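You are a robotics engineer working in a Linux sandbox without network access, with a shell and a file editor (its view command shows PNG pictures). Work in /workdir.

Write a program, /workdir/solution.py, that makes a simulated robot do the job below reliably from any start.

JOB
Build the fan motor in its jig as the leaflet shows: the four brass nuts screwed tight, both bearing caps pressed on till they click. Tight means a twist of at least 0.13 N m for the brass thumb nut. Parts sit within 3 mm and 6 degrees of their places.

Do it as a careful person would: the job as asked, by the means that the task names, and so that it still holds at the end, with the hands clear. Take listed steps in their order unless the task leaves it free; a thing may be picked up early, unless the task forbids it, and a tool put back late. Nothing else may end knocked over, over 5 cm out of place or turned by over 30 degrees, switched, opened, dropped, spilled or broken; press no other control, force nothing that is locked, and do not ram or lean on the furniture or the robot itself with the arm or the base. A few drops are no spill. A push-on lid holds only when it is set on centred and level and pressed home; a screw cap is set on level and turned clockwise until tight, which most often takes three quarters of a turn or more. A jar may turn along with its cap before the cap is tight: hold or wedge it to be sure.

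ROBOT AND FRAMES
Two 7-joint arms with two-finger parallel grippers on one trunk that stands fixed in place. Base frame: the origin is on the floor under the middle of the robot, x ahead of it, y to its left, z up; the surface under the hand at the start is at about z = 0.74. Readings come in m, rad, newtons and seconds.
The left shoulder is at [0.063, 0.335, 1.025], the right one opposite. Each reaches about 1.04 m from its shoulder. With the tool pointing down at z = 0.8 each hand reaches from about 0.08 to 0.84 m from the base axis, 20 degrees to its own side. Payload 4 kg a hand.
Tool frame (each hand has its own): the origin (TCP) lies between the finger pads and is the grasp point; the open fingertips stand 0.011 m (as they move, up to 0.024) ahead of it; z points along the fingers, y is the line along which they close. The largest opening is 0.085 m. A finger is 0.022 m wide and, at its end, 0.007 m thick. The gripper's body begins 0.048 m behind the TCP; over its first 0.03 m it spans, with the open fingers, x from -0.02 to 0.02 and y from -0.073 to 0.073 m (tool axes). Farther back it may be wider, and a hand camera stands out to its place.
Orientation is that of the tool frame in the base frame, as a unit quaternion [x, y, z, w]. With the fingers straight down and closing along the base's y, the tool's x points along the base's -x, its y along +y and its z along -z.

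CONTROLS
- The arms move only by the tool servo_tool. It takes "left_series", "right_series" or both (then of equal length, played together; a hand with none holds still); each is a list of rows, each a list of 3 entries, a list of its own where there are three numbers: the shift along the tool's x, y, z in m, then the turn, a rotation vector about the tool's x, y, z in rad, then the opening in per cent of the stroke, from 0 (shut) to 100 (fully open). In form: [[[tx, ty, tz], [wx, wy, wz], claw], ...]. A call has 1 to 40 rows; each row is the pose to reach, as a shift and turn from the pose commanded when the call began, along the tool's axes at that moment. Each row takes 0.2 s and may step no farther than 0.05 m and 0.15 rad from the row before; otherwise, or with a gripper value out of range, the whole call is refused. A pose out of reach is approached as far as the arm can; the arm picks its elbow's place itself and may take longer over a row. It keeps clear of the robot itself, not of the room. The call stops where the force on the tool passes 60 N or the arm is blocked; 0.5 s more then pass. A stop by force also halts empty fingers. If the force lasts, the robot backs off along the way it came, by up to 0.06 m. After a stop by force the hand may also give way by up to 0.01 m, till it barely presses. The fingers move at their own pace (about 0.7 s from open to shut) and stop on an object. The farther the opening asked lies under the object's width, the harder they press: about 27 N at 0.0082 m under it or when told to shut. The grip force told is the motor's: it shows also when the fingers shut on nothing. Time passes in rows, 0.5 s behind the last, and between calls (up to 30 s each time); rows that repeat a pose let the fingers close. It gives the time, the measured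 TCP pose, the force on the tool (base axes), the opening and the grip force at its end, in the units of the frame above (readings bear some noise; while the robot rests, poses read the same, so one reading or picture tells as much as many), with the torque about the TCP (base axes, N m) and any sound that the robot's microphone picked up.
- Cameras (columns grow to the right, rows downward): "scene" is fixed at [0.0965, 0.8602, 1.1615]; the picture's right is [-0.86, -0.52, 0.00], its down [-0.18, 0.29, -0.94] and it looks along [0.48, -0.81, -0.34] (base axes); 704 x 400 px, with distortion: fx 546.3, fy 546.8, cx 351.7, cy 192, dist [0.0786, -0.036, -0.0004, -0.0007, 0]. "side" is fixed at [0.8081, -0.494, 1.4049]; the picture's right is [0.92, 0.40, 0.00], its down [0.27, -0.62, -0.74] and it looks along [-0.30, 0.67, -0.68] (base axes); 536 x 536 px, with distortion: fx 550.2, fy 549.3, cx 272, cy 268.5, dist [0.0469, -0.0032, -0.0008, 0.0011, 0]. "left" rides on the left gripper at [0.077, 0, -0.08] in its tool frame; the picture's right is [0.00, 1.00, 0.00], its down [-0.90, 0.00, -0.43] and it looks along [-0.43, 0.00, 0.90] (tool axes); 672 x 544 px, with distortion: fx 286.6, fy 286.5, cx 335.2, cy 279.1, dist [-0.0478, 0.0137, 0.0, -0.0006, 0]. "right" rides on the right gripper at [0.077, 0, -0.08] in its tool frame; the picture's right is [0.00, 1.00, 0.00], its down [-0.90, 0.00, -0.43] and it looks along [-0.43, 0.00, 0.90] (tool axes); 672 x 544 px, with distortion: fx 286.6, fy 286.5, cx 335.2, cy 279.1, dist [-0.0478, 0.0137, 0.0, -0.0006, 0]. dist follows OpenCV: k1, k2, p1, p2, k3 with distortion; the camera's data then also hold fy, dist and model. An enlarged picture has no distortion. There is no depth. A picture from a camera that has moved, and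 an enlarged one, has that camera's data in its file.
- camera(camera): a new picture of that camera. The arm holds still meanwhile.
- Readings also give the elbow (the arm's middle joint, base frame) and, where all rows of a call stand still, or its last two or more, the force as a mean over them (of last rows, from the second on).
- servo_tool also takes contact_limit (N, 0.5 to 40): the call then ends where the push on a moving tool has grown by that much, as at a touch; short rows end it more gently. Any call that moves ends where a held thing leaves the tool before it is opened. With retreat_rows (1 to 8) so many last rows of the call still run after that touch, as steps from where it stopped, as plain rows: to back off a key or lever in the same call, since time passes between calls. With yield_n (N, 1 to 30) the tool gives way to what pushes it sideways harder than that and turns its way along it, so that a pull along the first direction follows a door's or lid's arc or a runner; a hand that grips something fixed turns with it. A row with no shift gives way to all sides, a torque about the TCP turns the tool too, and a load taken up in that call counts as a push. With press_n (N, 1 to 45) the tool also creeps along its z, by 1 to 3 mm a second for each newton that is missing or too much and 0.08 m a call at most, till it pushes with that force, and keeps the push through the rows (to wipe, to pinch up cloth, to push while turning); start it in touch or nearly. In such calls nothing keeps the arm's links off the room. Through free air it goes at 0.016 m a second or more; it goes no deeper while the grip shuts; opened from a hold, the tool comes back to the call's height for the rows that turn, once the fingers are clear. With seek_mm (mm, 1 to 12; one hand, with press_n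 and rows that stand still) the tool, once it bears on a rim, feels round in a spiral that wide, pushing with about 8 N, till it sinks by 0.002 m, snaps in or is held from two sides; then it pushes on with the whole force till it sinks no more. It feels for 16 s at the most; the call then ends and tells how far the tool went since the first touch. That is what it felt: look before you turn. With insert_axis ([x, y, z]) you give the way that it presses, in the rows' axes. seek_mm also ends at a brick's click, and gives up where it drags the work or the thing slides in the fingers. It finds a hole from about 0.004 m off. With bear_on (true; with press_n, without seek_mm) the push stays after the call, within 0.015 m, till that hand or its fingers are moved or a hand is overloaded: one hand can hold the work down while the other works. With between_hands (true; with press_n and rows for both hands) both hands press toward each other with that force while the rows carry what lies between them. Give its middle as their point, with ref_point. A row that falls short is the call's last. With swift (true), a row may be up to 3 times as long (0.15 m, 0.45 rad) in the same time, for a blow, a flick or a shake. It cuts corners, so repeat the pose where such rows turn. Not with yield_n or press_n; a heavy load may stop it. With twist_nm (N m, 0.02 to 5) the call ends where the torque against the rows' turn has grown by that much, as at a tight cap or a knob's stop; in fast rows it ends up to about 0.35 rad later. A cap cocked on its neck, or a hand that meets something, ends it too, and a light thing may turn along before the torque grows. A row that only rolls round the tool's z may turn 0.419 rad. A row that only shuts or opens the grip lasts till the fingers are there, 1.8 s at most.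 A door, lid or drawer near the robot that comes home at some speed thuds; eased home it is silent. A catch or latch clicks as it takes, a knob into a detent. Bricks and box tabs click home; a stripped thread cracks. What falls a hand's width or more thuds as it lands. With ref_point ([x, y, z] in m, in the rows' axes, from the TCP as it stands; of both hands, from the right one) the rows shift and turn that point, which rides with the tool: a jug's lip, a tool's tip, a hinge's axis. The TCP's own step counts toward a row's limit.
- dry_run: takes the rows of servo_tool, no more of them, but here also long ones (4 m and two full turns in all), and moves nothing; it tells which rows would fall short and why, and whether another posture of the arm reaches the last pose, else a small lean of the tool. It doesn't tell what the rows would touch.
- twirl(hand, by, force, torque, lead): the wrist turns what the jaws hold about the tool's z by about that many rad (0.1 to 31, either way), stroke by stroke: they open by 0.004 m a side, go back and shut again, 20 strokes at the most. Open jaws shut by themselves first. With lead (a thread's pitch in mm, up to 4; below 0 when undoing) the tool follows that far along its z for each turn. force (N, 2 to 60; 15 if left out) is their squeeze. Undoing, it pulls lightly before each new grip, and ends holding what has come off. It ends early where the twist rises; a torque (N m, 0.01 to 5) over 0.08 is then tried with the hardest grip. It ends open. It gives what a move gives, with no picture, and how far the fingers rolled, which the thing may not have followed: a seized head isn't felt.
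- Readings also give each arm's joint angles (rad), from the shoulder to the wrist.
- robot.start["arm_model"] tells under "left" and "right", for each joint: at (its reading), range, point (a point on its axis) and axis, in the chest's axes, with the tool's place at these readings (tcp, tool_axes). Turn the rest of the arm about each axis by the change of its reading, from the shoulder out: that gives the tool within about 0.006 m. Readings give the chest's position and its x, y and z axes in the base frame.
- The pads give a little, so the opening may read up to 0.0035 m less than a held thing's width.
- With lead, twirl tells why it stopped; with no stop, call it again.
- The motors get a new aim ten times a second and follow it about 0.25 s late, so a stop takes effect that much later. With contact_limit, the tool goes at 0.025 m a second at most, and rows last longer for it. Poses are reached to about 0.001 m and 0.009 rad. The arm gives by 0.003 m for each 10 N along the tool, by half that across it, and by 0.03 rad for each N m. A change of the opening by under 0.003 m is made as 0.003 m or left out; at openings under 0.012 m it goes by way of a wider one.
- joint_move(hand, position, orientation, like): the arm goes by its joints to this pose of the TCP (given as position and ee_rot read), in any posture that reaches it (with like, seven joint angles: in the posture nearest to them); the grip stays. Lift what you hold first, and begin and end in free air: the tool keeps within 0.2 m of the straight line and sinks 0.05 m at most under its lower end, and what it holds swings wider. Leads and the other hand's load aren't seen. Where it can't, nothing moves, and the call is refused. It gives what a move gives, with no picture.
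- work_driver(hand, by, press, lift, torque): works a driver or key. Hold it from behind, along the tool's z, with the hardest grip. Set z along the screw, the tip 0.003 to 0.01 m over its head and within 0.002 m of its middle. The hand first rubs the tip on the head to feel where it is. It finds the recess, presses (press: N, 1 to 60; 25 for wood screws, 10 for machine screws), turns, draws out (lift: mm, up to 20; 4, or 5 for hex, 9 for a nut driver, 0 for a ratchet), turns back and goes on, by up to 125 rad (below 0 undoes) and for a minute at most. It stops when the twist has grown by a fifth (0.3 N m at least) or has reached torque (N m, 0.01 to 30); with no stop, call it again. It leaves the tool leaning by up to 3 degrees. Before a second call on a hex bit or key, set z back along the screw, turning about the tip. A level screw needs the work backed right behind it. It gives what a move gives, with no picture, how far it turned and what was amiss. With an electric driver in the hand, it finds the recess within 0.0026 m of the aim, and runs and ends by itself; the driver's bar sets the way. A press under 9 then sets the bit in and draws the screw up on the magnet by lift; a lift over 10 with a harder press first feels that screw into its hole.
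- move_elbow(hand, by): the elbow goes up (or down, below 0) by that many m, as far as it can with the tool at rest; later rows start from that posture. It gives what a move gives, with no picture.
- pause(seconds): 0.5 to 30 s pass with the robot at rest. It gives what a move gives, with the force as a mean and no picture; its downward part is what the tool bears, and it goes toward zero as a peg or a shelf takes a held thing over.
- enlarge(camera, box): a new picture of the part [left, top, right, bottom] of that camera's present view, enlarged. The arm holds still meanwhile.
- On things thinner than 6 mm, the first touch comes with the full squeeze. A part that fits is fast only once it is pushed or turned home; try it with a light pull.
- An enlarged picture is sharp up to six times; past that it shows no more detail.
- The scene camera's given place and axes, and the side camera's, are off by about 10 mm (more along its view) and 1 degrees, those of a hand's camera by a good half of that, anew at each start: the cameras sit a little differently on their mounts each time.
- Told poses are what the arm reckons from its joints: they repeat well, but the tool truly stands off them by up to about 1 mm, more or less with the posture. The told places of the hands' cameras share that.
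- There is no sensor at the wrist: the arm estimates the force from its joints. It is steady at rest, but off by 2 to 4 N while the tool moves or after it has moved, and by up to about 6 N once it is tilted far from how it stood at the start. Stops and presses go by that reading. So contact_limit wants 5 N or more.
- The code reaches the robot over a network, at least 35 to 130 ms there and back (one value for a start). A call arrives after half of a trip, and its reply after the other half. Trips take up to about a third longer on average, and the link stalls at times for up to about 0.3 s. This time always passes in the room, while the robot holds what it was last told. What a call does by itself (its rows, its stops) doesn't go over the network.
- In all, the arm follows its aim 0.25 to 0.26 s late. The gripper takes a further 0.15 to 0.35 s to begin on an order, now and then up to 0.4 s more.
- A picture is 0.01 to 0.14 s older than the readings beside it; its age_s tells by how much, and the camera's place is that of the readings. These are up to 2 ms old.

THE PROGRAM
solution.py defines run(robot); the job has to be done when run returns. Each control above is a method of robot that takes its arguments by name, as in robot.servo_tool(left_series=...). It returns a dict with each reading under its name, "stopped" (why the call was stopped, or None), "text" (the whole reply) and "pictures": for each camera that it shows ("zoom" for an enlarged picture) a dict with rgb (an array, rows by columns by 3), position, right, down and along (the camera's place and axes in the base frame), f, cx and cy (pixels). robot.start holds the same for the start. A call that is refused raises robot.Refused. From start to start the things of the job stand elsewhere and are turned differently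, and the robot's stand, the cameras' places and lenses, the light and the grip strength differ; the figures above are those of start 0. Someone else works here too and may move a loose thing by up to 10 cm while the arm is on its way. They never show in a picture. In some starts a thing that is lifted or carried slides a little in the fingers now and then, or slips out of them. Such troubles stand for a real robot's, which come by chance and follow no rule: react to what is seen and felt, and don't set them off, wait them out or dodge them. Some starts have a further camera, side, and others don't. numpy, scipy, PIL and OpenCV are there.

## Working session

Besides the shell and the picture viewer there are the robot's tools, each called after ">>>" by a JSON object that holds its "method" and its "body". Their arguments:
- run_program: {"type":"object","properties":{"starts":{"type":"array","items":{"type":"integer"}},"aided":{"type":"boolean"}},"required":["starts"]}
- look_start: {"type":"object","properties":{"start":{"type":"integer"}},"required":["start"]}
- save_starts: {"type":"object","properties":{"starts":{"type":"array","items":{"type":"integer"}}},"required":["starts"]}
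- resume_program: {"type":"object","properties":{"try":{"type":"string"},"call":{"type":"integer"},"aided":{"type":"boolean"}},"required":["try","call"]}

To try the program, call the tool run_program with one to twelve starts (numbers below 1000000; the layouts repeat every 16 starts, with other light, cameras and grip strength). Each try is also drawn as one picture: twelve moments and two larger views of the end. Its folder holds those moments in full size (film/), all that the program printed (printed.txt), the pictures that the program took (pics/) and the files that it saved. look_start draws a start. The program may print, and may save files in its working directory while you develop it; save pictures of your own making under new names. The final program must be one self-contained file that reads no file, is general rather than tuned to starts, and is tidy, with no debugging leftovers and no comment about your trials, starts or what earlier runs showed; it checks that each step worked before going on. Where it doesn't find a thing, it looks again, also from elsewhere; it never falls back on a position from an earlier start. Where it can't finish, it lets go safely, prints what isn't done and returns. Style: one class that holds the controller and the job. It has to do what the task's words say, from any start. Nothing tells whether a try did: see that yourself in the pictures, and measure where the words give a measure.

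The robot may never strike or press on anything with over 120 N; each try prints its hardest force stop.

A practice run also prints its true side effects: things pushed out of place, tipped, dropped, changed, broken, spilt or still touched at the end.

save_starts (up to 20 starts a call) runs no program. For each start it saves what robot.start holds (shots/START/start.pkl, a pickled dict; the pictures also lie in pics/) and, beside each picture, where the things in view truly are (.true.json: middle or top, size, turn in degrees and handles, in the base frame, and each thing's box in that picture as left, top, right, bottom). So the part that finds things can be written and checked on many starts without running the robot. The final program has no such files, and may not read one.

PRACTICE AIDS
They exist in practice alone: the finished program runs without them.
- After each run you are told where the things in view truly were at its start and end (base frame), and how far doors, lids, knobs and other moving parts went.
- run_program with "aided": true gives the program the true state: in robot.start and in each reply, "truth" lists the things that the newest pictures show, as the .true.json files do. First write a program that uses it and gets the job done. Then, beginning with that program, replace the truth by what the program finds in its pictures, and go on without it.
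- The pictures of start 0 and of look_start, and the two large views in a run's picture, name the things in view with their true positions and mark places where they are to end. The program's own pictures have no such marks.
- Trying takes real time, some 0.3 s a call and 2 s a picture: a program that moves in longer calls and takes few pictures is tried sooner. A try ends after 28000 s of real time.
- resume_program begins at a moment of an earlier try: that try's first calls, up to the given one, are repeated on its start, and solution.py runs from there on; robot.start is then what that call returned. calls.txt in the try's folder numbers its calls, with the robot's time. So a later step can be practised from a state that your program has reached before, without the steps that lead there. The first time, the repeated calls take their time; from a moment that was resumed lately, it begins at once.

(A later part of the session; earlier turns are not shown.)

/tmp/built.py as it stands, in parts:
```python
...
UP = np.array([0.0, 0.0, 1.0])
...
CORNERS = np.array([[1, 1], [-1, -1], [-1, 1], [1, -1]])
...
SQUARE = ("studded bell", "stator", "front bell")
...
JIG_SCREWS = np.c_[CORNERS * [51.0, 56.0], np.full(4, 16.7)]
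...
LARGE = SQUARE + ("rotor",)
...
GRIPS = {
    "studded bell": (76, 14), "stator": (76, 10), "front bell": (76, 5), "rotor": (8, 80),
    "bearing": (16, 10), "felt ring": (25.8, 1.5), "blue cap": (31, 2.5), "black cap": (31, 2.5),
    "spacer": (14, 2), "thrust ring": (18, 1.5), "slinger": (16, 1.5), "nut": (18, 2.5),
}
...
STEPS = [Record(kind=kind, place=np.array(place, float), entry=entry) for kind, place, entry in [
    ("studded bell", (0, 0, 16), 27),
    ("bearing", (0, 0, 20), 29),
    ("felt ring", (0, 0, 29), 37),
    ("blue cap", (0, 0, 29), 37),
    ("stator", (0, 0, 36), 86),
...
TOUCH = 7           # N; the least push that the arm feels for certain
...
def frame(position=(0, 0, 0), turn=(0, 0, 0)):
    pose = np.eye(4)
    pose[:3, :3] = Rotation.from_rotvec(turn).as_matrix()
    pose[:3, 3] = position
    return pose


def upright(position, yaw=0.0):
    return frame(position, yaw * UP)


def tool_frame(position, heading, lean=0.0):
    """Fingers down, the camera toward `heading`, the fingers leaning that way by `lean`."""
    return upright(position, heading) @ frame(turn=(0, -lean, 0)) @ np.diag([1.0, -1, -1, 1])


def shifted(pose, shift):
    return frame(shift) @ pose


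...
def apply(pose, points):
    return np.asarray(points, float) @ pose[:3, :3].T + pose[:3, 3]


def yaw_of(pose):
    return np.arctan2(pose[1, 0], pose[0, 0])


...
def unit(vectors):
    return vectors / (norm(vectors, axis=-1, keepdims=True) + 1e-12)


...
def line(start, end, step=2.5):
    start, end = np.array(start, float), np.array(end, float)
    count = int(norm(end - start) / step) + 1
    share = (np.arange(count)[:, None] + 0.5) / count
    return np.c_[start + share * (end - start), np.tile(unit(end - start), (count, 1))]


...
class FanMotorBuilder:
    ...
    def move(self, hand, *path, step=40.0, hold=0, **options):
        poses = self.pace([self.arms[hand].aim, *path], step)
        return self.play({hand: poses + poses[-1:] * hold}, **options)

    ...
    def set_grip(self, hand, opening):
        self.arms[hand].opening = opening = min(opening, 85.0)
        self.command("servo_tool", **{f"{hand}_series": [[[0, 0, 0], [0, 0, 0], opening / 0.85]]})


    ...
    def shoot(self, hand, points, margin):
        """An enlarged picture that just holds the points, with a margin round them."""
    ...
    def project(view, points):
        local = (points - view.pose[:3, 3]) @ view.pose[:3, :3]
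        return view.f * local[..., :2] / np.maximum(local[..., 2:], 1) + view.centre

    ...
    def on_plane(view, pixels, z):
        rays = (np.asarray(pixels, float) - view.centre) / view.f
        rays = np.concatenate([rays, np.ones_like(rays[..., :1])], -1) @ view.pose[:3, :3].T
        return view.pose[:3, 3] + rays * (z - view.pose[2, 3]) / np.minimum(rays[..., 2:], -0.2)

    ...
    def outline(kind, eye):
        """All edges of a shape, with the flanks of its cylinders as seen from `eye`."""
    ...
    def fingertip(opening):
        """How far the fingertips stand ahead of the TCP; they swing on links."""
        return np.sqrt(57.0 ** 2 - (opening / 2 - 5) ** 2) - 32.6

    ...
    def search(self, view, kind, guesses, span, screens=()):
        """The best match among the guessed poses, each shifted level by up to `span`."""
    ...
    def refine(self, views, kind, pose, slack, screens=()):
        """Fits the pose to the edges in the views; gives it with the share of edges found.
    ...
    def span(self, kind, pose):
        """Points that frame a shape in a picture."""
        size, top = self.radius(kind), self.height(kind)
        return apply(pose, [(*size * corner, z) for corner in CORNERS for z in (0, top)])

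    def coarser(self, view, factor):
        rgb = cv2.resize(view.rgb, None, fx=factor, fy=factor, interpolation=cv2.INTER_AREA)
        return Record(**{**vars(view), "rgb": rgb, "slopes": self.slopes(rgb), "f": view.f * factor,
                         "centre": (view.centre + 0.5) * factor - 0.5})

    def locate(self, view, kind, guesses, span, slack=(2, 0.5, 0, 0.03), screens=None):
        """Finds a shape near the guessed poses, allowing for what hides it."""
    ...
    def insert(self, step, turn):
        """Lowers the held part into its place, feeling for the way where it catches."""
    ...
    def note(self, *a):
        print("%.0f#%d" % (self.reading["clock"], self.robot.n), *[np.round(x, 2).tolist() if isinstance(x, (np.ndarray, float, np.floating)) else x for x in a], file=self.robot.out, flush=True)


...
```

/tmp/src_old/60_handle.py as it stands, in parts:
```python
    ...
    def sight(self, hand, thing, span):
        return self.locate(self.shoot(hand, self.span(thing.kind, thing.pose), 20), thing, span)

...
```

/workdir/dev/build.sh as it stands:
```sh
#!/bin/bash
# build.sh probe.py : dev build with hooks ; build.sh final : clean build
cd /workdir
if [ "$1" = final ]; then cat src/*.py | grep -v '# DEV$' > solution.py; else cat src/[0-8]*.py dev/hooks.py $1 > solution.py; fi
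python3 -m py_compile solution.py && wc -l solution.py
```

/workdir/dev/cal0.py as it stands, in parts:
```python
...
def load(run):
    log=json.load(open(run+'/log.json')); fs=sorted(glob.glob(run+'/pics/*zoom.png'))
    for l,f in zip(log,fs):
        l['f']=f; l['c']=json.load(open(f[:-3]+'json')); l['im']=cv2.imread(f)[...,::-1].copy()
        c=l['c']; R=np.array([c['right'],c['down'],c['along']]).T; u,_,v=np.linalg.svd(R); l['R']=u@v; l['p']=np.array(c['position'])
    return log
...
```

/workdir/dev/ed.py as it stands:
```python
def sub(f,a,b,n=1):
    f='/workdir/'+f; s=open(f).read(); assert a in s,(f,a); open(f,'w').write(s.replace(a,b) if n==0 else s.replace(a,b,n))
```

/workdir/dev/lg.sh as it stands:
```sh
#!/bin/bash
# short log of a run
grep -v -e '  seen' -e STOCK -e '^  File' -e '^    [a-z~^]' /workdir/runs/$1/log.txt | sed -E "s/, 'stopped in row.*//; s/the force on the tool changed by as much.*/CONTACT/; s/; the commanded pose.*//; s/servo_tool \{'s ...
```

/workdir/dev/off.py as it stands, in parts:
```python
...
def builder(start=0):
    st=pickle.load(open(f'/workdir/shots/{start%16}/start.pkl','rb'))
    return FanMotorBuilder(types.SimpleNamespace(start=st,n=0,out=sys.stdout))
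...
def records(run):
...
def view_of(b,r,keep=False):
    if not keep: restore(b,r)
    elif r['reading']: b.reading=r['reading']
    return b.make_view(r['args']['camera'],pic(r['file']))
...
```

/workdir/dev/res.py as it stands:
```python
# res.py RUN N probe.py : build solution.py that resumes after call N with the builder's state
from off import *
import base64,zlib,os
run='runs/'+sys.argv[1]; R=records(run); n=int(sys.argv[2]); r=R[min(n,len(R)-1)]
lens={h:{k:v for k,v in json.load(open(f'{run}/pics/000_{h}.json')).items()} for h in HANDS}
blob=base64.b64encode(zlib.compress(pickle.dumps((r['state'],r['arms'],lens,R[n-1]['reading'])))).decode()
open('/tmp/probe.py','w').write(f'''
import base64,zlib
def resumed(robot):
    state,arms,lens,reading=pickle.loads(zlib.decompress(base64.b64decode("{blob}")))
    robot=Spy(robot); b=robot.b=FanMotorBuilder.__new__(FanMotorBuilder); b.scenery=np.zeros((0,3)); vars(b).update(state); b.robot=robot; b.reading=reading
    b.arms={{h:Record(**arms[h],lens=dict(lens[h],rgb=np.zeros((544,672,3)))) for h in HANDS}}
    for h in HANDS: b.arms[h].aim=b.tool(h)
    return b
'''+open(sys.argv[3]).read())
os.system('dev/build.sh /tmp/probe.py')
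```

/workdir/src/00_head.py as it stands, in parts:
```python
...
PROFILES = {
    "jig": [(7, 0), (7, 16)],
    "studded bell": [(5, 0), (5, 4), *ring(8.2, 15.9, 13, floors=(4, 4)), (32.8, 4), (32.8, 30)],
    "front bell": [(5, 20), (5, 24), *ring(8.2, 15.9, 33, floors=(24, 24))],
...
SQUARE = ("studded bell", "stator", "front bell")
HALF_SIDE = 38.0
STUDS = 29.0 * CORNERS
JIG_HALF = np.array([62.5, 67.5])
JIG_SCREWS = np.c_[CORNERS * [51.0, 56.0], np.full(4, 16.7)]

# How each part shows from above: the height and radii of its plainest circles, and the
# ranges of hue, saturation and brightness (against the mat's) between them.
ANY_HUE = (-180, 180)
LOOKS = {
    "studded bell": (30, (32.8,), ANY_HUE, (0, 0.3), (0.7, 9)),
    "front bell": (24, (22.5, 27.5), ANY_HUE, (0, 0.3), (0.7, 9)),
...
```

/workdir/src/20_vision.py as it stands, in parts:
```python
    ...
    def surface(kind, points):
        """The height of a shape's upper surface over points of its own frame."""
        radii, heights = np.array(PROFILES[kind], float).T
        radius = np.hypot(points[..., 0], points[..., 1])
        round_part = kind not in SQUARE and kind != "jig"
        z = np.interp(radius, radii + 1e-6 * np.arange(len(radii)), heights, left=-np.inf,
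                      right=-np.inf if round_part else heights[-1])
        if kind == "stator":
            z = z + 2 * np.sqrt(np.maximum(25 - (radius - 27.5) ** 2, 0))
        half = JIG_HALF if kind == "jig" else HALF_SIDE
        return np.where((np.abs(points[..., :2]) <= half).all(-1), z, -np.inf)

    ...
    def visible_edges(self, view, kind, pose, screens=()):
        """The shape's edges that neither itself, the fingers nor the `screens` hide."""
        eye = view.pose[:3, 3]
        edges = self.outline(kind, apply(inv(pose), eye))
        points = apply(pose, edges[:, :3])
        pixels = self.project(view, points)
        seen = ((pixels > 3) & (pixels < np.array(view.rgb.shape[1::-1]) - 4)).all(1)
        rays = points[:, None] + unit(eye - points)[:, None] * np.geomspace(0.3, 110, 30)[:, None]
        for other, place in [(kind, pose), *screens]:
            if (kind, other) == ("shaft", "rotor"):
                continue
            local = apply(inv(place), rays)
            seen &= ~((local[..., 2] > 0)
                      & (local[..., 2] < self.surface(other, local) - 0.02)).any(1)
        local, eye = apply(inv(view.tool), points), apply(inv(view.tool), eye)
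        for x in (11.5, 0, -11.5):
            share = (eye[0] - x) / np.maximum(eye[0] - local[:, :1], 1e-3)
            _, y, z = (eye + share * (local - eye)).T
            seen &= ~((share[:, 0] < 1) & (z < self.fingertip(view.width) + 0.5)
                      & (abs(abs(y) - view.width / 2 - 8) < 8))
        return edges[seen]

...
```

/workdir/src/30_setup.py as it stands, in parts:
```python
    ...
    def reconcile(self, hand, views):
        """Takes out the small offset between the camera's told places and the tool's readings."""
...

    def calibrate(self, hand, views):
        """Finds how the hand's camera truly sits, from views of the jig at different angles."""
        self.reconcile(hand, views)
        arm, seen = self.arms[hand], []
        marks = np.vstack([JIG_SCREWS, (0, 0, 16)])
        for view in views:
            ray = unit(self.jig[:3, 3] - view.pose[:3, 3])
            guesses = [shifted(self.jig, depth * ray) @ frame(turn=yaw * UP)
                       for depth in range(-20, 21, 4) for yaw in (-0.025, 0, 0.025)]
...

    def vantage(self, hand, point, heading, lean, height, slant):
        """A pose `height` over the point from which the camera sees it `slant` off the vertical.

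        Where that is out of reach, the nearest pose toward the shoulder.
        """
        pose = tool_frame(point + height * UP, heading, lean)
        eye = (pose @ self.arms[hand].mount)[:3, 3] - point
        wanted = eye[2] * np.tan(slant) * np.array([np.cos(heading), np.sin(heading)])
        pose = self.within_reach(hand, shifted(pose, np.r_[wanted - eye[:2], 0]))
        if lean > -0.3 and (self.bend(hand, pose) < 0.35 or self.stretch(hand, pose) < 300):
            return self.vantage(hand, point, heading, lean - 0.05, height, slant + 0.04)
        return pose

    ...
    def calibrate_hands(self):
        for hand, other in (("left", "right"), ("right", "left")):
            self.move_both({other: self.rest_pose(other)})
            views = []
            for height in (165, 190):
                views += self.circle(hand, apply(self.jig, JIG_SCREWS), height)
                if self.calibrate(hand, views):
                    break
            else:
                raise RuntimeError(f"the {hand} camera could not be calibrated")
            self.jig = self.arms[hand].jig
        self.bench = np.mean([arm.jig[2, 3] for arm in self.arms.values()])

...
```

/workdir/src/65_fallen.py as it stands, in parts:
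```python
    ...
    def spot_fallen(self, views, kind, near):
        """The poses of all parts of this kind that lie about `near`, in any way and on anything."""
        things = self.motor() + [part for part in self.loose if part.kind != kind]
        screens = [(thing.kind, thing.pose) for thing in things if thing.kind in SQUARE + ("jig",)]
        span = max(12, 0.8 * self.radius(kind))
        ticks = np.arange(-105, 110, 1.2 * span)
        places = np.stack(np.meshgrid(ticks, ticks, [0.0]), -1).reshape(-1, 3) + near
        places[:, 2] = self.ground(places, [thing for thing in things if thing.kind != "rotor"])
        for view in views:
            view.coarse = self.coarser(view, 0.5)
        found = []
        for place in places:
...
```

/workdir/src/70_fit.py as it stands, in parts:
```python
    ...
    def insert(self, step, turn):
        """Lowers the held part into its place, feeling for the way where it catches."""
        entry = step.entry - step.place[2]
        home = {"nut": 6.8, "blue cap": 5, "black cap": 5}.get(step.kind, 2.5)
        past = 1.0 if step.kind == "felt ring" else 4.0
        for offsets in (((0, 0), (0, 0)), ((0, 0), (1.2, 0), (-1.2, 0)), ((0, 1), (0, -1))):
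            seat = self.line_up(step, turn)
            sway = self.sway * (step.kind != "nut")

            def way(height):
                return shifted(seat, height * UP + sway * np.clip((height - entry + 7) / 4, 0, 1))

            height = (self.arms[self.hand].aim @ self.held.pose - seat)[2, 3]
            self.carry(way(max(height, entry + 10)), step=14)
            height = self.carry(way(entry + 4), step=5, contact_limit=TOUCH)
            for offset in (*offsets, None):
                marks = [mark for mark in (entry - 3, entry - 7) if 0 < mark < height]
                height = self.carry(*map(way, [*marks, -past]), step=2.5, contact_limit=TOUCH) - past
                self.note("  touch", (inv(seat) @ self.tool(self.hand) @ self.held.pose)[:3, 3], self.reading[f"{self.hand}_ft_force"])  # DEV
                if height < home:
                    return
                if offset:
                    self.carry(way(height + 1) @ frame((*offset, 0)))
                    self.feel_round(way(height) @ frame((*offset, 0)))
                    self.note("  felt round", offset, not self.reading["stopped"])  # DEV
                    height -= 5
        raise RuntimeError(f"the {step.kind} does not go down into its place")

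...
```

View /workdir/dev/a.png

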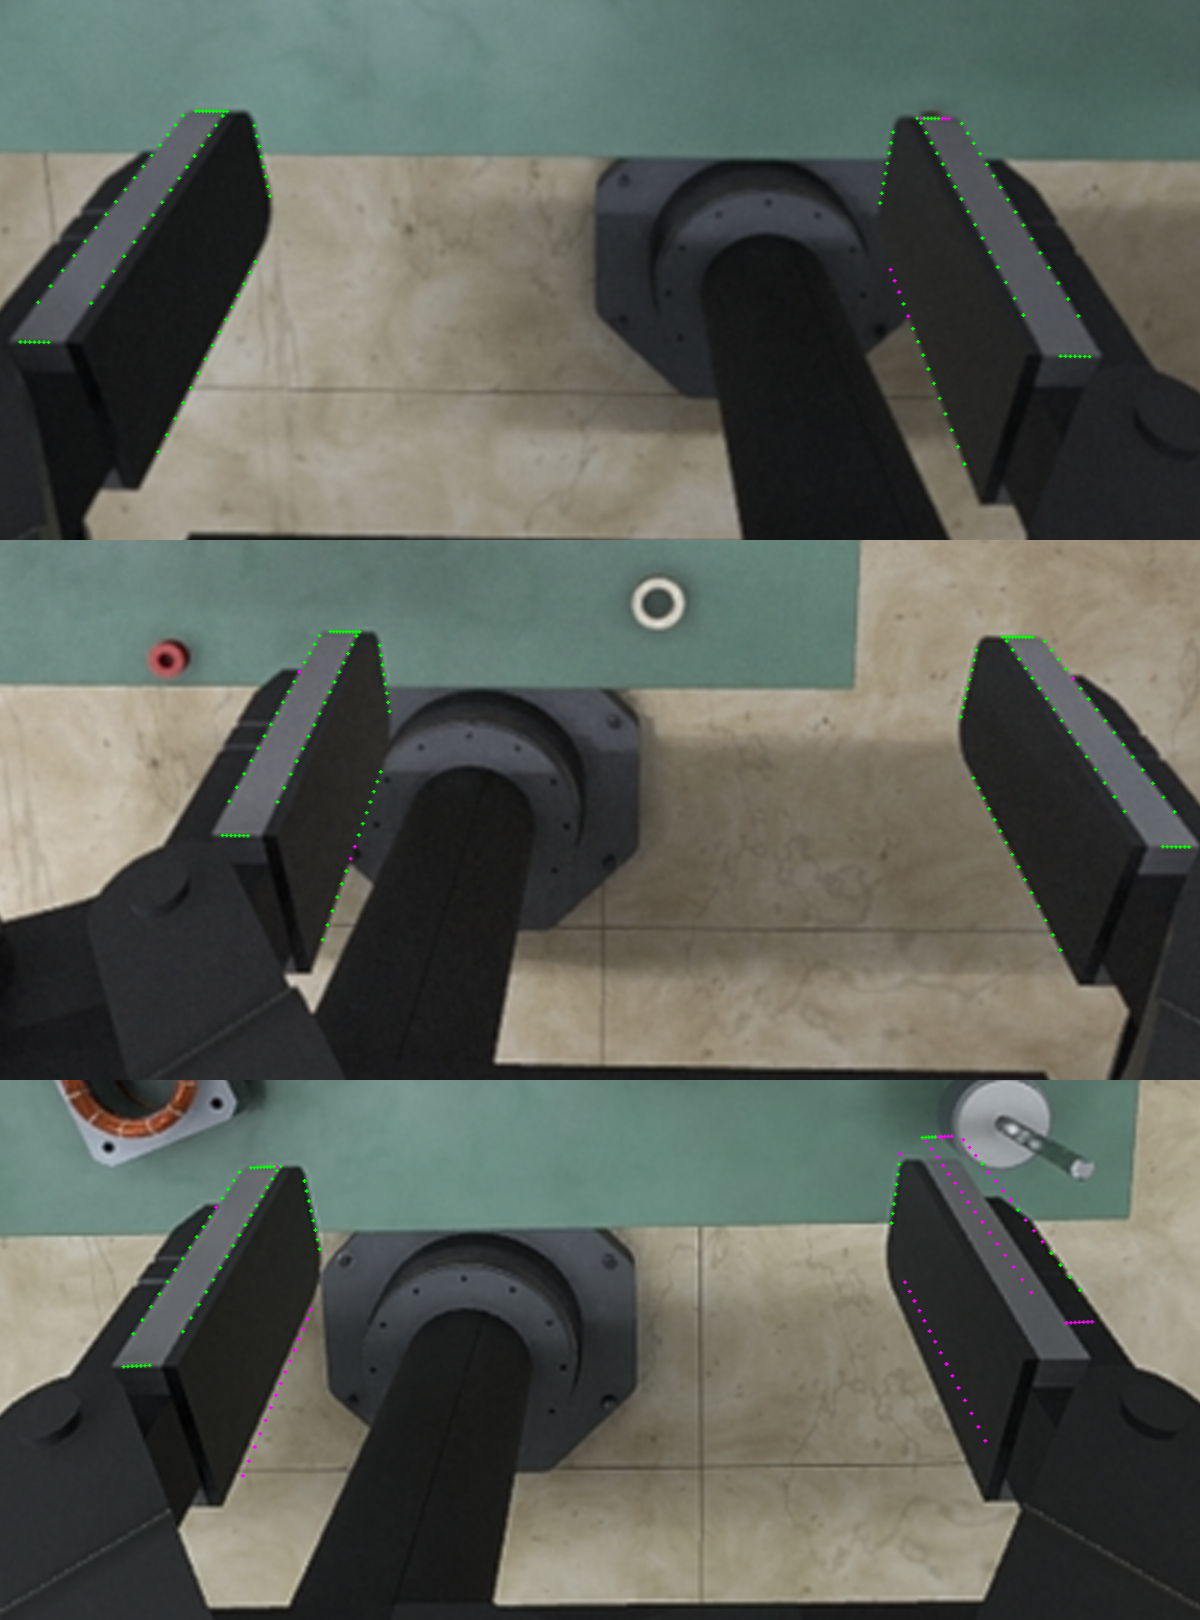

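```bash
cd /workdir/dev && cat ed.py && cat > /tmp/e.py <<'E'
import sys; sys.path.insert(0,'/workdir/dev')
from ed import sub
sub('00_head','''JIG_SCREWS = np.c_[CORNERS * [51.0, 56.0], np.full(4, 16.7)]
''','''JIG_SCREWS = np.c_[CORNERS * [51.0, 56.0], np.full(4, 16.7)]

# The ends of the edges that the camera sees on a fully open finger, in the tool's frame.
FINGER_EDGES = [((11, 49.5, -24), (11, 49.5, 7)), ((11, 44.35, -24), (11, 44.35, 7)),
                ((-11, 42.85, -24), (-11, 42.85, 5)), ((-7, 42.85, 11.35), (7, 42.85, 11.35)),
                *[((11, 44.7, z), (11, 48.7, z)) for z in (8, -26.4)] * 3]
''')
sub('00_head','''    "jig": [(7, 0), (7, 16)],
''','''    "fingers": [(0, 0)],
    "jig": [(7, 0), (7, 16)],
''')
sub('00_head','''HALF_SIDE = 38.0
''','''ANGULAR = SQUARE + ("jig", "fingers")
HALF_SIDE = 38.0
''')
sub('20_vision','''        round_part = kind not in SQUARE and kind != "jig"
        z = np.interp(radius, radii + 1e-6 * np.arange(len(radii)), heights, left=-np.inf,
                      right=-np.inf if round_part else heights[-1])
''','''        z = np.interp(radius, radii + 1e-6 * np.arange(len(radii)), heights, left=-np.inf,
                      right=heights[-1] if kind in ANGULAR else -np.inf)
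''')
sub('20_vision','''        round_part = kind not in SQUARE and kind != "jig"
        spread = np.array([level, level, height, tilt, tilt, 0 if round_part else yaw]) + 1e-7
''','''        spread = np.array([level, level, height, tilt, tilt, yaw * (kind in ANGULAR)]) + 1e-7
''')
sub('20_vision','''        eye = view.pose[:3, 3]
        edges = self.outline(kind, apply(inv(pose), eye))
''','''        if kind == "fingers":
            edges = np.vstack([line(*ends, 1.5) for ends in FINGER_EDGES])
            return np.vstack([edges, edges * [1, -1, 1, 1, -1, 1]])
        eye = view.pose[:3, 3]
        edges = self.outline(kind, apply(inv(pose), eye))
''')
s=open('/workdir/src/30_setup.py').read()
a=s.index('    def calibrate(self'); z=s.index('    def vantage')
s=s[:a]+'''    def sight(self, view, kind, guess):
        """Finds the jig or the fingers with a camera whose place is only roughly known."""
        ray = unit(guess[:3, 3] - view.pose[:3, 3])
        guesses = [shifted(guess, depth * ray) @ frame(turn=yaw * UP)
                   for depth in range(-21, 22, 3) for yaw in (-0.025, 0, 0.025)]
        pose = self.search(view, kind, guesses, 28)
        for picture in (self.coarser(view, 0.5), view):
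            pose, support = self.refine([picture], kind, pose, (10, 10, 0.03, 0.05))
        self.note("  sight", kind, support)  # DEV
        return pose if support > 0.65 else None

    def calibrate(self, hand, views, fingers):
        """Finds how the hand's camera truly sits, from views of the jig and one of the fingers."""
        self.reconcile(hand, views)
        arm, marks = self.arms[hand], np.vstack([JIG_SCREWS, (0, 0, 16)])
        tool = self.sight(fingers, "fingers", fingers.tool)
        seen = [(view, self.project(view, apply(pose, marks))) for view in views
                if (pose := self.sight(view, "jig", self.jig)) is not None]
        if len(seen) < 4 or tool is None:
            return False

        def misfit(x):
            correction, jig = frame(x[:3], x[3:6]), upright(x[6:9], x[9])
            gap = arm.mount @ correction @ inv(fingers.pose) @ tool
            errors = [30 * gap[:3, 3], 500 * Rotation.from_matrix(gap[:3, :3]).as_rotvec()]
            for view, pixels in seen:
                view.pose = view.told @ correction
                errors.append(0.5 * (self.project(view, apply(jig, marks)) - pixels).ravel())
            return np.concatenate(errors)

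        fit = least_squares(misfit, np.r_[np.zeros(6), self.jig[:3, 3], yaw_of(self.jig)],
                            x_scale="jac")
        arm.correction, arm.jig = frame(fit.x[:3], fit.x[3:6]), upright(fit.x[6:9], fit.x[9])
        self.note("calib", hand, len(seen), fit.x[:3], 1e3 * fit.x[3:6], fit.x[6:9], 1e3 * fit.x[9], fit.fun[3:6] * 2, fit.fun.std())  # DEV
        return fit.fun.std() < 1.5

'''+s[z:]
s=s.replace('''                if self.calibrate(hand, views):
''','''                fingers = self.shoot(hand, apply(self.tool(hand), [(0, -50, 0), (0, 50, 0)]), 25)
                if self.calibrate(hand, views, fingers):
''')
open('/workdir/src/30_setup.py','w').write(s)
import glob
for f in glob.glob('/workdir/src/[4-8]*.py'):
    t=open(f).read(); open(f,'w').write(t.replace('SQUARE + ("jig",)','ANGULAR'))
E
python3 /tmp/e.py; cd /workdir; cat > dev/t24.py <<'E'
import sys,time; sys.path.insert(0,'dev')
from off import *
D=pickle.load(open('/tmp/cal.pkl','rb')); b=builder(0); out={}
for d in D:
    fingers=view_of(b,d['wide']); views=[view_of(b,r) for r in d['circle']]; t=time.time()
    ok=b.calibrate(d['hand'],views,fingers); print(d['run'],ok,round(time.time()-t,1))
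    out[d['run'],d['hand']]=(b.arms[d['hand']].correction,b.arms[d['hand']].jig)
pickle.dump(out,open('/tmp/newcal.pkl','wb'))
E
python3 dev/t24.py | grep -v -e 'sight jig 0.9' -e mount -e 'sight jig 1' | sed 's/^[0-9#]* *//' | paste - - -
```

```text
def sub(f,a,b,n=1):
    f='/workdir/'+f; s=open(f).read(); assert a in s,(f,a); open(f,'w').write(s.replace(a,b) if n==0 else s.replace(a,b,n))Traceback (most recent call last):
  File "/tmp/e.py", line 3, in <module>
    sub('00_head','''JIG_SCREWS = np.c_[CORNERS * [51.0, 56.0], np.full(4, 16.7)]
    ~~~^^^^^^^^^^^^^^^^^^^^^^^^^^^^^^^^^^^^^^^^^^^^^^^^^^^^^^^^^^^^^^^^^^^^^^^^^^
    ''','''JIG_SCREWS = np.c_[CORNERS * [51.0, 56.0], np.full(4, 16.7)]
    ^^^^^^^^^^^^^^^^^^^^^^^^^^^^^^^^^^^^^^^^^^^^^^^^^^^^^^^^^^^^^^^^^^^
    ...<4 lines>...
                    *[((11, 44.7, z), (11, 48.7, z)) for z in (8, -26.4)] * 3]
                    ^^^^^^^^^^^^^^^^^^^^^^^^^^^^^^^^^^^^^^^^^^^^^^^^^^^^^^^^^^
    ''')
    ^^^^
  File "/workdir/dev/ed.py", line 2, in sub
    f='/workdir/'+f; s=open(f).read(); assert a in s,(f,a); open(f,'w').write(s.replace(a,b) if n==0 else s.replace(a,b,n))
                       ~~~~^^^
FileNotFoundError: [Errno 2] No such file or directory: '/workdir/00_head'
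Traceback (most recent call last):
  File "/workdir/dev/t24.py", line 6, in <module>
    ok=b.calibrate(d['hand'],views,fingers); print(d['run'],ok,round(time.time()-t,1))
TypeError: FanMotorBuilder.calibrate() takes 3 positional arguments but 4 were given
```

```bash
cd /workdir; cat > dev/ed.py <<'E'
def sub(f,a,b,n=1):
    f='/workdir/'+(f if '/' in f else 'src/'+f+'.py'); s=open(f).read(); assert a in s,(f,a); open(f,'w').write(s.replace(a,b) if n==0 else s.replace(a,b,n))
def method(f,name,text):
    "replace a whole method"
    import re
    f='/workdir/src/'+f+'.py'; s=open(f).read(); a=s.index('    def '+name+'(')
    m=re.search(r'\n\n+(    def |    @|    # ---)',s[a:]); z=a+m.start()+1 if m else len(s.rstrip('\n'))+1
    open(f,'w').write(s[:a]+text.strip('\n')+'\n'+s[z:])
E
python3 /tmp/e.py; python3 dev/t24.py | grep -v -e 'sight jig 0.9' -e mount -e 'sight jig 1' | sed 's/^[0-9#]* *//' | paste - - -
```

```text
sight fingers 0.97	calib left 6 [-0.84, -3.25, -4.91] [-3.13, -8.62, -0.88] [630.34, -19.0, 739.88] 2.43 [2.0, -2.31, -0.1] 0.27	runs/022_start17 True 10.8
sight fingers 0.96	calib right 6 [2.49, -2.8, -7.87] [-9.12, -4.59, 7.22] [630.34, -19.83, 740.78] 1.59 [2.17, 0.2, 0.87] 0.25	runs/022_start17 True 9.2
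sight fingers 0.97	calib left 6 [-7.98, -0.86, 6.34] [-8.35, 10.4, -9.83] [629.93, -19.63, 739.86] 1.62 [0.97, -3.29, 0.19] 0.26	runs/022_start18 True 9.0
sight fingers 0.96	calib right 6 [0.39, 6.03, -4.19] [-3.28, -6.0, -0.73] [630.03, -19.73, 740.29] 2.55 [1.1, -2.82, 0.25] 0.29	runs/022_start18 True 9.1
sight fingers 0.97	calib left 6 [6.22, 2.93, -2.43] [0.29, 17.41, -9.34] [679.46, 29.8, 739.79] 2.24 [-0.05, -4.69, -0.46] 0.34	runs/022_start22 True 9.3
sight fingers 0.98	calib right 6 [-3.18, 1.96, 3.44] [-5.95, -0.62, -0.84] [681.0, 29.18, 740.62] -2.51 [1.61, -5.11, -1.02] 0.45	runs/022_start22 True 9.3
sight fingers 0.98	calib left 6 [2.43, -8.15, 1.04] [-11.3, 3.04, -6.66] [530.06, -20.66, 740.45] 2.9 [0.44, -0.19, -1.17] 0.35	runs/022_start26 True 8.9
sight fingers 0.99	calib right 6 [-2.28, -3.44, -6.3] [-4.02, -1.46, 11.09] [529.82, -20.59, 740.16] -1.55 [-0.24, -7.08, 0.4] 0.52	runs/022_start26 True 9.2
sight fingers 0.99	calib left 6 [-0.0, -0.38, 9.87] [3.14, -0.37, -13.98] [579.54, 79.15, 738.68] 5.18 [3.45, -7.77, 1.72] 0.7	runs/022_start27 True 10.1
sight fingers 0.99	calib right 6 [5.29, 4.3, -11.11] [0.09, 3.49, 8.3] [581.1, 80.26, 740.98] 0.07 [1.13, -3.72, -0.02] 0.35	runs/022_start27 True 9.9
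sight fingers 0.98	calib left 6 [1.35, -4.38, 4.23] [2.02, -9.7, -8.58] [581.1, -119.8, 740.84] 2.33 [1.6, -0.2, -0.99] 0.24	runs/022_start29 True 9.1
sight fingers 0.98	calib right 6 [-4.21, -3.85, -8.66] [2.17, 4.75, -3.17] [579.16, -120.5, 739.96] 1.95 [-0.39, -2.11, 0.9] 0.32	runs/022_start29 True 9.2
sight fingers 0.99	calib left 6 [-7.1, -2.14, 6.76] [9.2, 0.38, -5.36] [679.63, -19.78, 740.21] 1.06 [0.57, -2.56, 0.32] 0.24	runs/022_start30 True 9.3
sight fingers 0.99	calib right 6 [-2.9, 3.06, 2.57] [2.35, 8.02, 4.7] [679.67, -19.86, 740.63] 1.7 [1.5, -5.32, -0.32] 0.44	runs/022_start30 True 9.5
sight fingers 0.96	calib left 6 [5.89, -0.39, 1.75] [3.75, -15.81, -7.02] [680.68, 30.44, 740.01] 3.78 [4.11, -4.67, 0.61] 0.45	runs/022_start35 True 9.0
sight fingers 0.99	calib right 6 [-8.75, -0.23, -5.57] [-4.21, -16.65, -4.54] [680.23, 31.27, 739.92] 2.08 [-0.85, -1.69, -0.63] 0.22	runs/022_start35 True 8.6
sight fingers 0.97	calib left 6 [-1.42, -1.36, 6.1] [9.59, -7.39, 7.75] [679.98, -119.89, 740.3] 2.74 [1.31, -3.72, 0.08] 0.32	runs/022_start39 True 6.7
sight fingers 0.98	calib right 6 [1.9, 1.24, -5.75] [-0.3, -8.92, 14.1] [678.58, -120.56, 739.33] 1.87 [0.48, -4.58, 1.74] 0.68	runs/022_start39 True 6.8
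sight fingers 0.98	calib left 6 [0.54, 3.5, -0.57] [3.43, 2.51, 2.67] [529.74, -70.2, 739.39] -0.94 [-0.49, -1.56, -0.5] 0.24	runs/022_start40 True 6.2
sight fingers 0.92	calib right 6 [-5.13, -5.09, -6.32] [5.68, 4.12, -2.06] [529.81, -70.04, 739.78] 0.47 [0.39, -6.66, 0.38] 0.47	runs/022_start40 True 6.4
```

```bash
cd /workdir; cat > dev/t25.py <<'E'
import sys,time; sys.path.insert(0,'dev')
from off import *
NAMES={'sleeve bearing':'bearing','blue bearing cap':'blue cap','black bearing cap':'black cap'}
D=pickle.load(open('/tmp/cal.pkl','rb')); b=builder(0); b.note=lambda *a:None; out=[]
for d in D:
    hand=d['hand']; fingers=view_of(b,d['wide']); views=[view_of(b,r) for r in d['circle']]
    b.reconcile(hand,views); marks=np.vstack([JIG_SCREWS,(0,0,16)])
    tool=b.sight(fingers,'fingers',fingers.tool)
    light=lambda v:Record(told=v.told,pose=v.pose,f=v.f,centre=v.centre)
    seen=[(light(v),b.project(v,apply(b.sight(v,'jig',b.jig),marks))) for v in views]
    R=records(d['run']); obs=[]
    for r in [r for r in R[:50] if r['name']=='enlarge' and 'scan' in r['stack'] and r['args']['camera']==hand][:4]:
        v=view_of(b,r)
        for t in r['reply']['truth']:
            k=NAMES.get(t['name']) or [x for x in GRIPS if x in t['name']]; k=k if isinstance(k,str) else (k[0] if k else None)
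            if k is None or k in LARGE: continue
            p=upright((1e3*t['centre'][0],1e3*t['centre'][1],740)); px=b.project(v,p[:3,3])
            if (px<30).any() or (px>[640,510]).any(): continue
            q,s=b.locate(v,k,[p],7,(2,.01,0,0))
            if s>.65: obs.append((light(v),b.project(v,apply(q,8*UP)),p[:3,3]))
    out.append(dict(run=d['run'],hand=hand,mount=b.arms[hand].mount,old=b.arms[hand].correction,tool=inv(fingers.pose)@tool,seen=seen,obs=obs,jig=b.jig))
pickle.dump(out,open('/tmp/obs.pkl','wb'))
E
time python3 dev/t25.py; cat > dev/t26.py <<'E'
import sys,time; sys.path.insert(0,'dev')
from off import *
O=pickle.load(open('/tmp/obs.pkl','rb')); b=builder(0); marks=np.vstack([JIG_SCREWS,(0,0,16)])
def cal(o,w,bias):
    def misfit(x):
        c,jig=frame(x[:3],x[3:6]),upright(x[6:9],x[9]); gap=o['mount']@c@o['tool']
        e=[30*gap[:3,3],w*(Rotation.from_matrix(gap[:3,:3]).as_rotvec()-bias)]
        for v,p in o['seen']:
            v.pose=v.told@c; e.append(.5*(b.project(v,apply(jig,marks))-p).ravel())
        return np.concatenate(e)
    f=least_squares(misfit,np.r_[np.zeros(6),o['jig'][:3,3],0],x_scale='jac'); return frame(f.x[:3],f.x[3:6]),f.x[8],f.fun[3:6]/w+bias
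def err(o,c):
    E=[]
    for v,p,t in o['obs']:
        v.pose=v.told@c; E.append((b.on_plane(v,p,748)-t)[:2])
    return np.array(E)
E=[err(o,o['old']) for o in O]; A=np.vstack(E); print('old',len(A),A.mean(0),A.std(0),np.array([norm(e,axis=1).mean() for e in E]))
for w,bias in [((500,500,500),0),((3000,3000,3000),0),((500,150,500),0),((200,100,300),0),((30,30,30),0),((500,500,500),np.array([.001,-.005,0]))]:
    C=[cal(o,np.array(w),bias) for o in O]; E=[err(o,c[0]) for o,c in zip(O,C)]; A=np.vstack(E)
    print(w,bias,A.mean(0),A.std(0),'z',np.mean([c[1] for c in C]).round(2),np.std([c[1] for c in C]).round(2),1e3*np.mean([c[2] for c in C],0),1e3*np.std([c[2] for c in C],0),max(norm(e,axis=1).mean() for e in E).round(2))
E
python3 dev/t26.py
```

```text
old 169 [ 0.31 -0.1 ] [0.82 1.56] [0.76 1.35 0.43 1.04 0.77 0.74 1.71 1.18 0.7  1.05 1.64 1.89 0.56 0.4  0.96 1.89 0.79 5.33 1.02 0.5 ]
(500, 500, 500) 0 [ 0.07 -0.22] [1.08 0.94] z 740.09 0.55 [ 1.04 -3.49  0.11] [1.23 2.22 0.79] 3.48
(3000, 3000, 3000) 0 [ 0.9  -0.57] [1.21 1.07] z 740.2 0.53 [ 0.16 -0.57 -0.01] [0.2  0.37 0.03] 3.77
(500, 150, 500) 0 [-0.08 -0.21] [1.09 0.94] z 740.07 0.55 [ 1.05 -4.02  0.13] [1.24 2.55 0.8 ] 3.64
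(200, 100, 300) 0 [-0.06 -0.11] [1.01 0.92] z 740.07 0.55 [ 1.23 -4.06  0.44] [1.46 2.57 1.73] 3.14
(30, 30, 30) 0 [0.02 0.04] [0.9  0.94] z 740.07 0.55 [ 1.36 -4.1   1.29] [1.65 2.6  4.35] 2.23
(500, 500, 500) [ 0.   -0.01  0.  ] [-0.14 -0.15] [1.08 0.94] z 740.06 0.55 [ 1.21 -4.22  0.2 ] [1.23 2.21 0.81] 3.59
real	3m3.468s
user	3m3.990s
sys	0m6.050s
```

```bash
cd /workdir; sed -i 's/500 \* Rotation.from_matrix(gap/100 * Rotation.from_matrix(gap/' src/30_setup.py; for s in 17 18 22 26 27 29 30 35 40; do echo "== $s"; dev/lg.sh 022_start$s 150 | awk '/PICK/{on=($3=="felt")} on' | grep -v -e locate -e fallen | head -14; done
```

```text
== 17
173#86 PICK felt ring right 0 1.17 [469.13, -193.0, 740.1] 0.0 23.97
188#94   gripped felt ring 25.0 1.2
189#96   gauge felt ring [0.27, -0.11, -0.0] [-0.0, 0.0, -0.0] 0.77
194#99   gauge felt ring [0.01, -0.0, 0.0] [0.0, 0.0, -0.0] 0.86
200#102   touch [0.17, 0.55, -0.54] [0.0, 0.3, 0.3]
203#105   inspect felt ring [0.34, 0.84, -0.22] 0.01 0.82 [67.83, 0.17, 0.94]
1186#473 PICK felt ring left 0 0.0 [522.16, 240.11, 740.08] 0.0 8.25
1200#483   gripped felt ring 24.6 1.3
1201#485   gauge felt ring [0.24, 0.39, -0.0] [0.0, -0.0, -0.0] 0.61
1206#488   gauge felt ring [-0.03, 0.02, 0.0] [-0.0, -0.0, 0.0] 0.79
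1212#491   touch [0.24, -0.17, -0.4] [-0.1, 1.3, 2.6]
1215#494   inspect felt ring [0.26, 0.0, -0.04] 0.01 0.86 [65.48, 0.15, 0.89]
== 18
148#74 PICK felt ring right 0 1.17 [561.9, 105.79, 740.08] 0.0 14.82
158#81   gripped felt ring 24.4 1.5
159#83   gauge felt ring [0.15, -0.3, -0.0] [-0.0, 0.0, -0.0] 0.74
163#86   gauge felt ring [-0.01, 0.01, 0.0] [-0.0, -0.0, 0.0] 0.83
169#89   touch [0.17, 0.68, -0.94] [0.2, -0.4, 0.6]
172#92   inspect felt ring [0.19, 0.59, -0.04] 0.01 0.85 [66.13, 0.17, 0.87]
1031#441 PICK felt ring right 0 0.0 [617.72, -295.2, 740.07] 0.0 17.1
1045#449   gripped felt ring 23.2 2.8
1046#451   gauge felt ring [0.9, -0.32, -0.0] [0.0, -0.0, 0.0] 0.73
1051#454   gauge felt ring [0.05, 0.05, -0.0] [0.0, 0.0, -0.0] 0.77
   >#457  row 15 (right hand): the held thing left the tool
1057#457   touch [0.71, -0.3, 0.86] [0.1, 0.7, 0.9]
1060#460   inspect felt ring [0.25, -0.84, 0.14] 0.01 0.83 [68.87, 0.15, 0.93]
== 22
157#81 PICK felt ring left 0 1.19 [511.33, 52.38, 740.27] 0.0 15.05
167#88   gripped felt ring 24.5 1.3
168#90   gauge felt ring [-0.39, -0.45, 0.0] [-0.0, 0.0, -0.0] 0.72
   >#92  row 6 (left hand): the held thing left the tool
171#92 TROUBLE the felt ring slipped out of the fingers
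215#118 FOUND felt ring [635.01, 89.59, 745.15] [0.01, 1.0, -0.01]
215#118 FOUND felt ring [535.69, 49.96, 740.24] [0.0, 0.0, 1.0]
215#118 PICK felt ring left 0.65 32.62 [635.01, 89.59, 745.15] 1.59 -3.38
   >#120 move_elbow {'left hand out of reach, approached as far as the arm can': 'row 1'}
248#124 TROUBLE the felt ring is no longer where it was seen
   >#140 move_elbow {'left hand out of reach, approached as far as the arm can': 'row 1'}
296#152 FOUND felt ring [704.8, 121.25, 740.24] [0.0, 0.0, 1.0]
296#152 FOUND felt ring [535.23, 48.81, 740.24] [0.0, 0.0, 1.0]
296#152 PICK felt ring left 0 1.58 [704.8, 121.25, 740.24] 0.0 7.75
== 26
219#112 PICK felt ring right 0 1.18 [342.23, -201.24, 740.48] 0.0 22.77
228#119   gripped felt ring 24.1 1.4
230#121   gauge felt ring [0.04, 0.62, 0.0] [-0.0, -0.0, 0.0] 0.71
234#124   gauge felt ring [-0.01, 0.01, -0.0] [0.0, -0.0, -0.0] 0.81
242#127   touch [0.36, 0.18, 2.27] [-0.3, -0.2, 2.7]
244#130   inspect felt ring [0.7, -0.65, -0.27] 0.01 0.37 [64.48, 0.18, 0.54]
248#133   inspect felt ring [0.89, -1.07, 4.88] 0.0 0.41 [64.01, 0.17, 1.01]
252#135   inspect felt ring [-0.06, 0.29, 5.6] 0.0 0.46 [64.98, 0.17, 1.15]
257#137   inspect felt ring [-0.62, -0.82, 1.19] 0.01 0.51 [68.83, 0.15, 1.37]
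257#137 TROUBLE the felt ring is not seen in its place
301#163 FOUND felt ring [584.04, 25.11, 746.65] [1.0, 0.0, -0.03]
301#163 FOUND felt ring [489.26, -22.51, 757.48] [1.0, -0.0, 0.06]
333#165   inspect felt ring [0.53, -1.08, 4.82] 0.0 0.44 [70.0, 0.17, 1.09]
337#167   inspect felt ring [-0.1, 0.59, 5.96] 0.0 0.46 [69.94, 0.17, 1.14]
== 27
138#73 PICK felt ring left 0 1.16 [664.58, 163.89, 739.6] 0.0 7.88
146#80   gripped felt ring 24.3 1.7
148#82   gauge felt ring [-0.06, 0.39, -0.0] [-0.0, -0.0, 0.0] 0.8
152#85   gauge felt ring [0.01, -0.01, -0.0] [-0.0, -0.0, 0.0] 0.82
158#88   touch [0.11, 0.13, -0.51] [-0.9, -1.8, 0.5]
160#91   inspect felt ring [0.48, 0.04, -0.04] 0.01 0.77 [64.59, 0.17, 0.72]
1168#492 PICK felt ring right 0 0.0 [664.6, -57.84, 739.57] 0.0 30.31
1182#500   gripped felt ring 23.1 2.8
1183#502   gauge felt ring [-0.08, 0.39, -0.0] [0.0, -0.0, 0.0] 0.79
1187#505   gauge felt ring [0.02, 0.01, -0.0] [0.0, -0.0, 0.0] 0.89
   >#508  row 15 (right hand): the held thing left the tool
1193#508   touch [-0.01, -0.22, -2.12] [-0.7, -1.6, 2.8]
1195#511   inspect felt ring [0.14, -0.15, -0.4] 0.01 0.81 [62.15, 0.17, 0.66]
== 29
157#75 PICK felt ring right 0 1.15 [495.28, -413.25, 740.55] 0.0 8.85
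164#80 TROUBLE the felt ring is no longer where it was seen
208#106 FOUND felt ring [570.6, -369.53, 740.6] [0.0, 0.0, 1.0]
208#106 PICK felt ring right 0 1.15 [570.6, -369.53, 740.6] 0.0 9.1
247#112   gripped felt ring 24.4 1.1
248#114   gauge felt ring [-0.01, -0.92, 0.0] [0.0, 0.0, 0.0] 0.72
253#117   gauge felt ring [-0.02, -0.03, 0.0] [-0.0, -0.0, -0.0] 0.8
259#120   touch [-0.31, 0.01, -0.84] [-1.1, -0.8, 2.7]
262#123   inspect felt ring [-0.4, 0.55, -0.06] 0.01 0.82 [62.49, 0.15, 0.97]
1241#526 PICK felt ring right 0 0.01 [484.08, -80.36, 740.61] 0.0 10.32
1251#533   gripped felt ring 24.4 1.5
1252#535   gauge felt ring [-0.04, -0.94, 0.0] [-0.0, 0.0, -0.0] 0.71
1256#538   gauge felt ring [0.03, 0.01, -0.0] [0.0, 0.0, 0.0] 0.82
1264#541   touch [-0.18, -0.01, -0.88] [-1.6, -1.8, 2.3]
== 30
172#88 PICK felt ring right 0 1.16 [576.52, -41.37, 740.5] 0.0 9.1
181#95   gripped felt ring 24.4 0.9
182#97   gauge felt ring [0.78, -0.1, 0.0] [0.0, -0.0, -0.0] 0.67
186#100   gauge felt ring [-0.06, -0.02, -0.0] [0.0, -0.0, -0.0] 0.81
192#103   touch [0.89, 0.11, 0.24] [-0.4, -0.3, 4.1]
194#106   inspect felt ring [0.33, 0.09, 3.83] 0.0 0.54 [64.33, 0.17, 0.80]
198#109   inspect felt ring [0.94, -0.2, 1.62] 0.02 0.52 [69.55, 0.15, 1.38]
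202#111   inspect felt ring [0.83, -0.42, 2.07] 0.01 0.43 [68.13, 0.14, 1.51]
207#113   inspect felt ring [0.82, 0.19, 3.62] 0.01 0.53 [70.11, 0.14, 1.52]
207#113 TROUBLE the felt ring is not seen in its place
250#139 FOUND felt ring [667.85, 39.16, 745.24] [0.01, 1.0, -0.07]
250#139 FOUND felt ring [733.75, -42.09, 745.14] [1.0, 0.0, -0.03]
   >#141 move_elbow {'right hand out of reach, approached as far as the arm can': 'row 1'}
284#143   inspect felt ring [0.86, 0.03, 4.04] 0.01 0.5 [66.30, 0.14, 1.49]
== 35
160#83 PICK felt ring left 0 1.16 [489.15, -212.09, 740.08] 0.0 8.5
170#90   gripped felt ring 24.0 1.9
171#92   gauge felt ring [0.6, 0.48, 0.0] [-0.0, -0.0, -0.0] 0.72
176#95   gauge felt ring [0.02, 0.01, 0.0] [-0.0, -0.0, 0.0] 0.81
182#98   touch [-0.06, 0.32, -0.24] [-0.3, 0.6, 2.3]
185#101   inspect felt ring [0.62, 0.1, -0.36] 0.01 0.82 [60.54, 0.17, 0.72]
1078#456 PICK felt ring left 0.28 7.14 [780.99, 0.28, 740.06] 0.0 2.85
1088#463   gripped felt ring 24.4 1.5
1089#465   gauge felt ring [0.4, 0.41, 0.0] [0.0, 0.0, 0.0] 0.7
1093#468   gauge felt ring [0.0, 0.02, 0.0] [0.0, -0.0, 0.0] 0.67
   >#471  row 15 (left hand): the held thing left the tool
1099#471   touch [0.96, 0.12, 0.49] [-1.5, -0.1, 4.9]
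1102#474   inspect felt ring [0.13, 0.14, -0.3] 0.0 0.74 [62.20, 0.15, 0.87]
== 40
170#85 PICK felt ring left 0 1.15 [402.42, -148.51, 739.9] 0.0 25.62
185#93   gripped felt ring 24.8 1.4
186#95   gauge felt ring [0.12, 0.29, -0.0] [0.0, 0.0, 0.0] 0.79
190#98   gauge felt ring [0.01, -0.01, 0.0] [0.0, 0.0, -0.0] 0.88
196#101   touch [0.34, 0.37, -0.25] [-1.9, -0.1, 4.2]
199#104   inspect felt ring [-0.09, -0.21, -0.09] 0.0 0.8 [70.36, 0.15, 0.99]
1114#497 PICK felt ring left 0 0.0 [499.72, 232.06, 739.87] 0.0 25.32
   >#501 move_elbow {'left hand out of reach, approached as far as the arm can': 'row 1'}
1134#510   gripped felt ring 23.9 1.2
1135#512   gauge felt ring [-0.09, 0.29, -0.0] [-0.0, 0.0, 0.0] 0.86
1140#515   gauge felt ring [-0.02, -0.0, 0.0] [-0.0, 0.0, -0.0] 0.86
1145#518   touch [0.37, 0.2, -0.11] [-1.0, 0.6, 2.7]
1148#521   inspect felt ring [0.22, -0.34, 0.13] 0.01 0.82 [59.99, 0.15, 1.0]
```

```bash
cd /workdir; cat > dev/p5.py <<'E'
def tru(b,name):
    r=b.robot.pause(seconds=0.5)
    return [(t['centre'],t['tilt']) for t in r['truth'] if name in t['name']]
def snap(b,step,tag):
    b.shoot(b.hand,b.span(step.kind,b.seat(step)),15); b.note(tag,tru(b,'felt'))
def run(robot):
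    b=resumed(robot); step=STEPS[b.done]; hand=b.hand; arm=b.arms[hand]
    try:
        snap(b,step,'before')
        seat=b.seat(step)
        pose=tool_frame(seat[:3,3]+8*UP,yaw_of(arm.aim))@frame((0,0,-b.fingertip(19)))
        b.move(hand,shifted(pose,14*UP),step=6); b.set_grip(hand,19)
        b.move(hand,shifted(pose,0.5*UP),step=1.5,contact_limit=TOUCH); b.note('tamp',(b.tool(hand)-pose)[:3,3],b.reading[hand+'_ft_force'])
        snap(b,step,'down')
        b.move(hand,shifted(pose,14*UP),step=6,hold=1)
        snap(b,step,'after')
    except Exception: b.note(traceback.format_exc())
E
python3 dev/res.py 022_start26 130 dev/p5.py
```

```text
1656 solution.py
```

>>> {"method": "resume_program", "body": {"try": "022_start26", "call": 130, "aided": true}}

```text
start 26: the program ran to its end; ended at 254 s after 10 calls; force stops 0; side effects: none; picture: runs/023_start26/film.png
truly, at the start (base frame, m): studded end bell middle [0.628, 0.123, 0.78], turned 99.0 degrees; front end bell middle [0.607, -0.173, 0.756], turned -63.0 degrees; sleeve bearing middle [0.405, -0.059, 0.748], turned -81.0 degrees; felt oil ring middle [0.364, 0.028, 0.744], turned -40.0 degrees; sleeve bearing middle [0.431, -0.103, 0.748], turned 53.0 degrees; felt oil ring middle [0.339, -0.202, 0.744], turned 118.0 degrees; wound stator middle [0.371, 0.216, 0.758], turned -91.0 degrees; motor rotor middle [0.612, -0.027, 0.799], turned -57.0 degrees; nylon spacer middle [0.521, 0.095, 0.745], turned -168.0 degrees; thrust ring middle [0.418, 0.043, 0.744], turned 117.0 degrees; oil slinger middle [0.503, 0.145, 0.744], turned 171.0 degrees; blue bearing cap middle [0.641, 0.261, 0.745], turned 155.0 degrees; black bearing cap middle [0.402, -0.201, 0.745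], turned 111.0 degrees; brass thumb nut middle [0.331, -0.05, 0.745], turned -143.0 degrees; brass thumb nut middle [0.333, -0.114, 0.745], turned 132.0 degrees; brass thumb nut middle [0.353, -0.297, 0.745], turned 180.0 degrees
truly, at the end (base frame, m): studded end bell middle [0.531, -0.02, 0.796], turned 90.0 degrees; front end bell middle [0.607, -0.173, 0.756], turned -63.0 degrees; sleeve bearing middle [0.531, -0.02, 0.768], turned -103.0 degrees; felt oil ring middle [0.364, 0.028, 0.744], turned -40.0 degrees; sleeve bearing middle [0.431, -0.103, 0.748], turned 53.0 degrees; felt oil ring middle [0.531, -0.022, 0.777], turned 96.0 degrees; wound stator middle [0.371, 0.216, 0.758], turned -91.0 degrees; motor rotor middle [0.612, -0.027, 0.799], turned -57.0 degrees; nylon spacer middle [0.521, 0.095, 0.745], turned -168.0 degrees; thrust ring middle [0.418, 0.043, 0.744], turned 117.0 degrees; oil slinger middle [0.503, 0.145, 0.744], turned 171.0 degrees; blue bearing cap middle [0.641, 0.261, 0.745], turned 155.0 degrees; black bearing cap middle [0.402, -0.201, 0.745], turned 111.0 degrees; brass thumb nut middle [0.331, -0.05, 0.745], turned -143.0 degrees; brass thumb nut middle [0.333, -0.114, 0.745], turned 132.0 degrees; brass thumb nut middle [0.353, -0.297, 0.745], turned 180.0 degrees
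```

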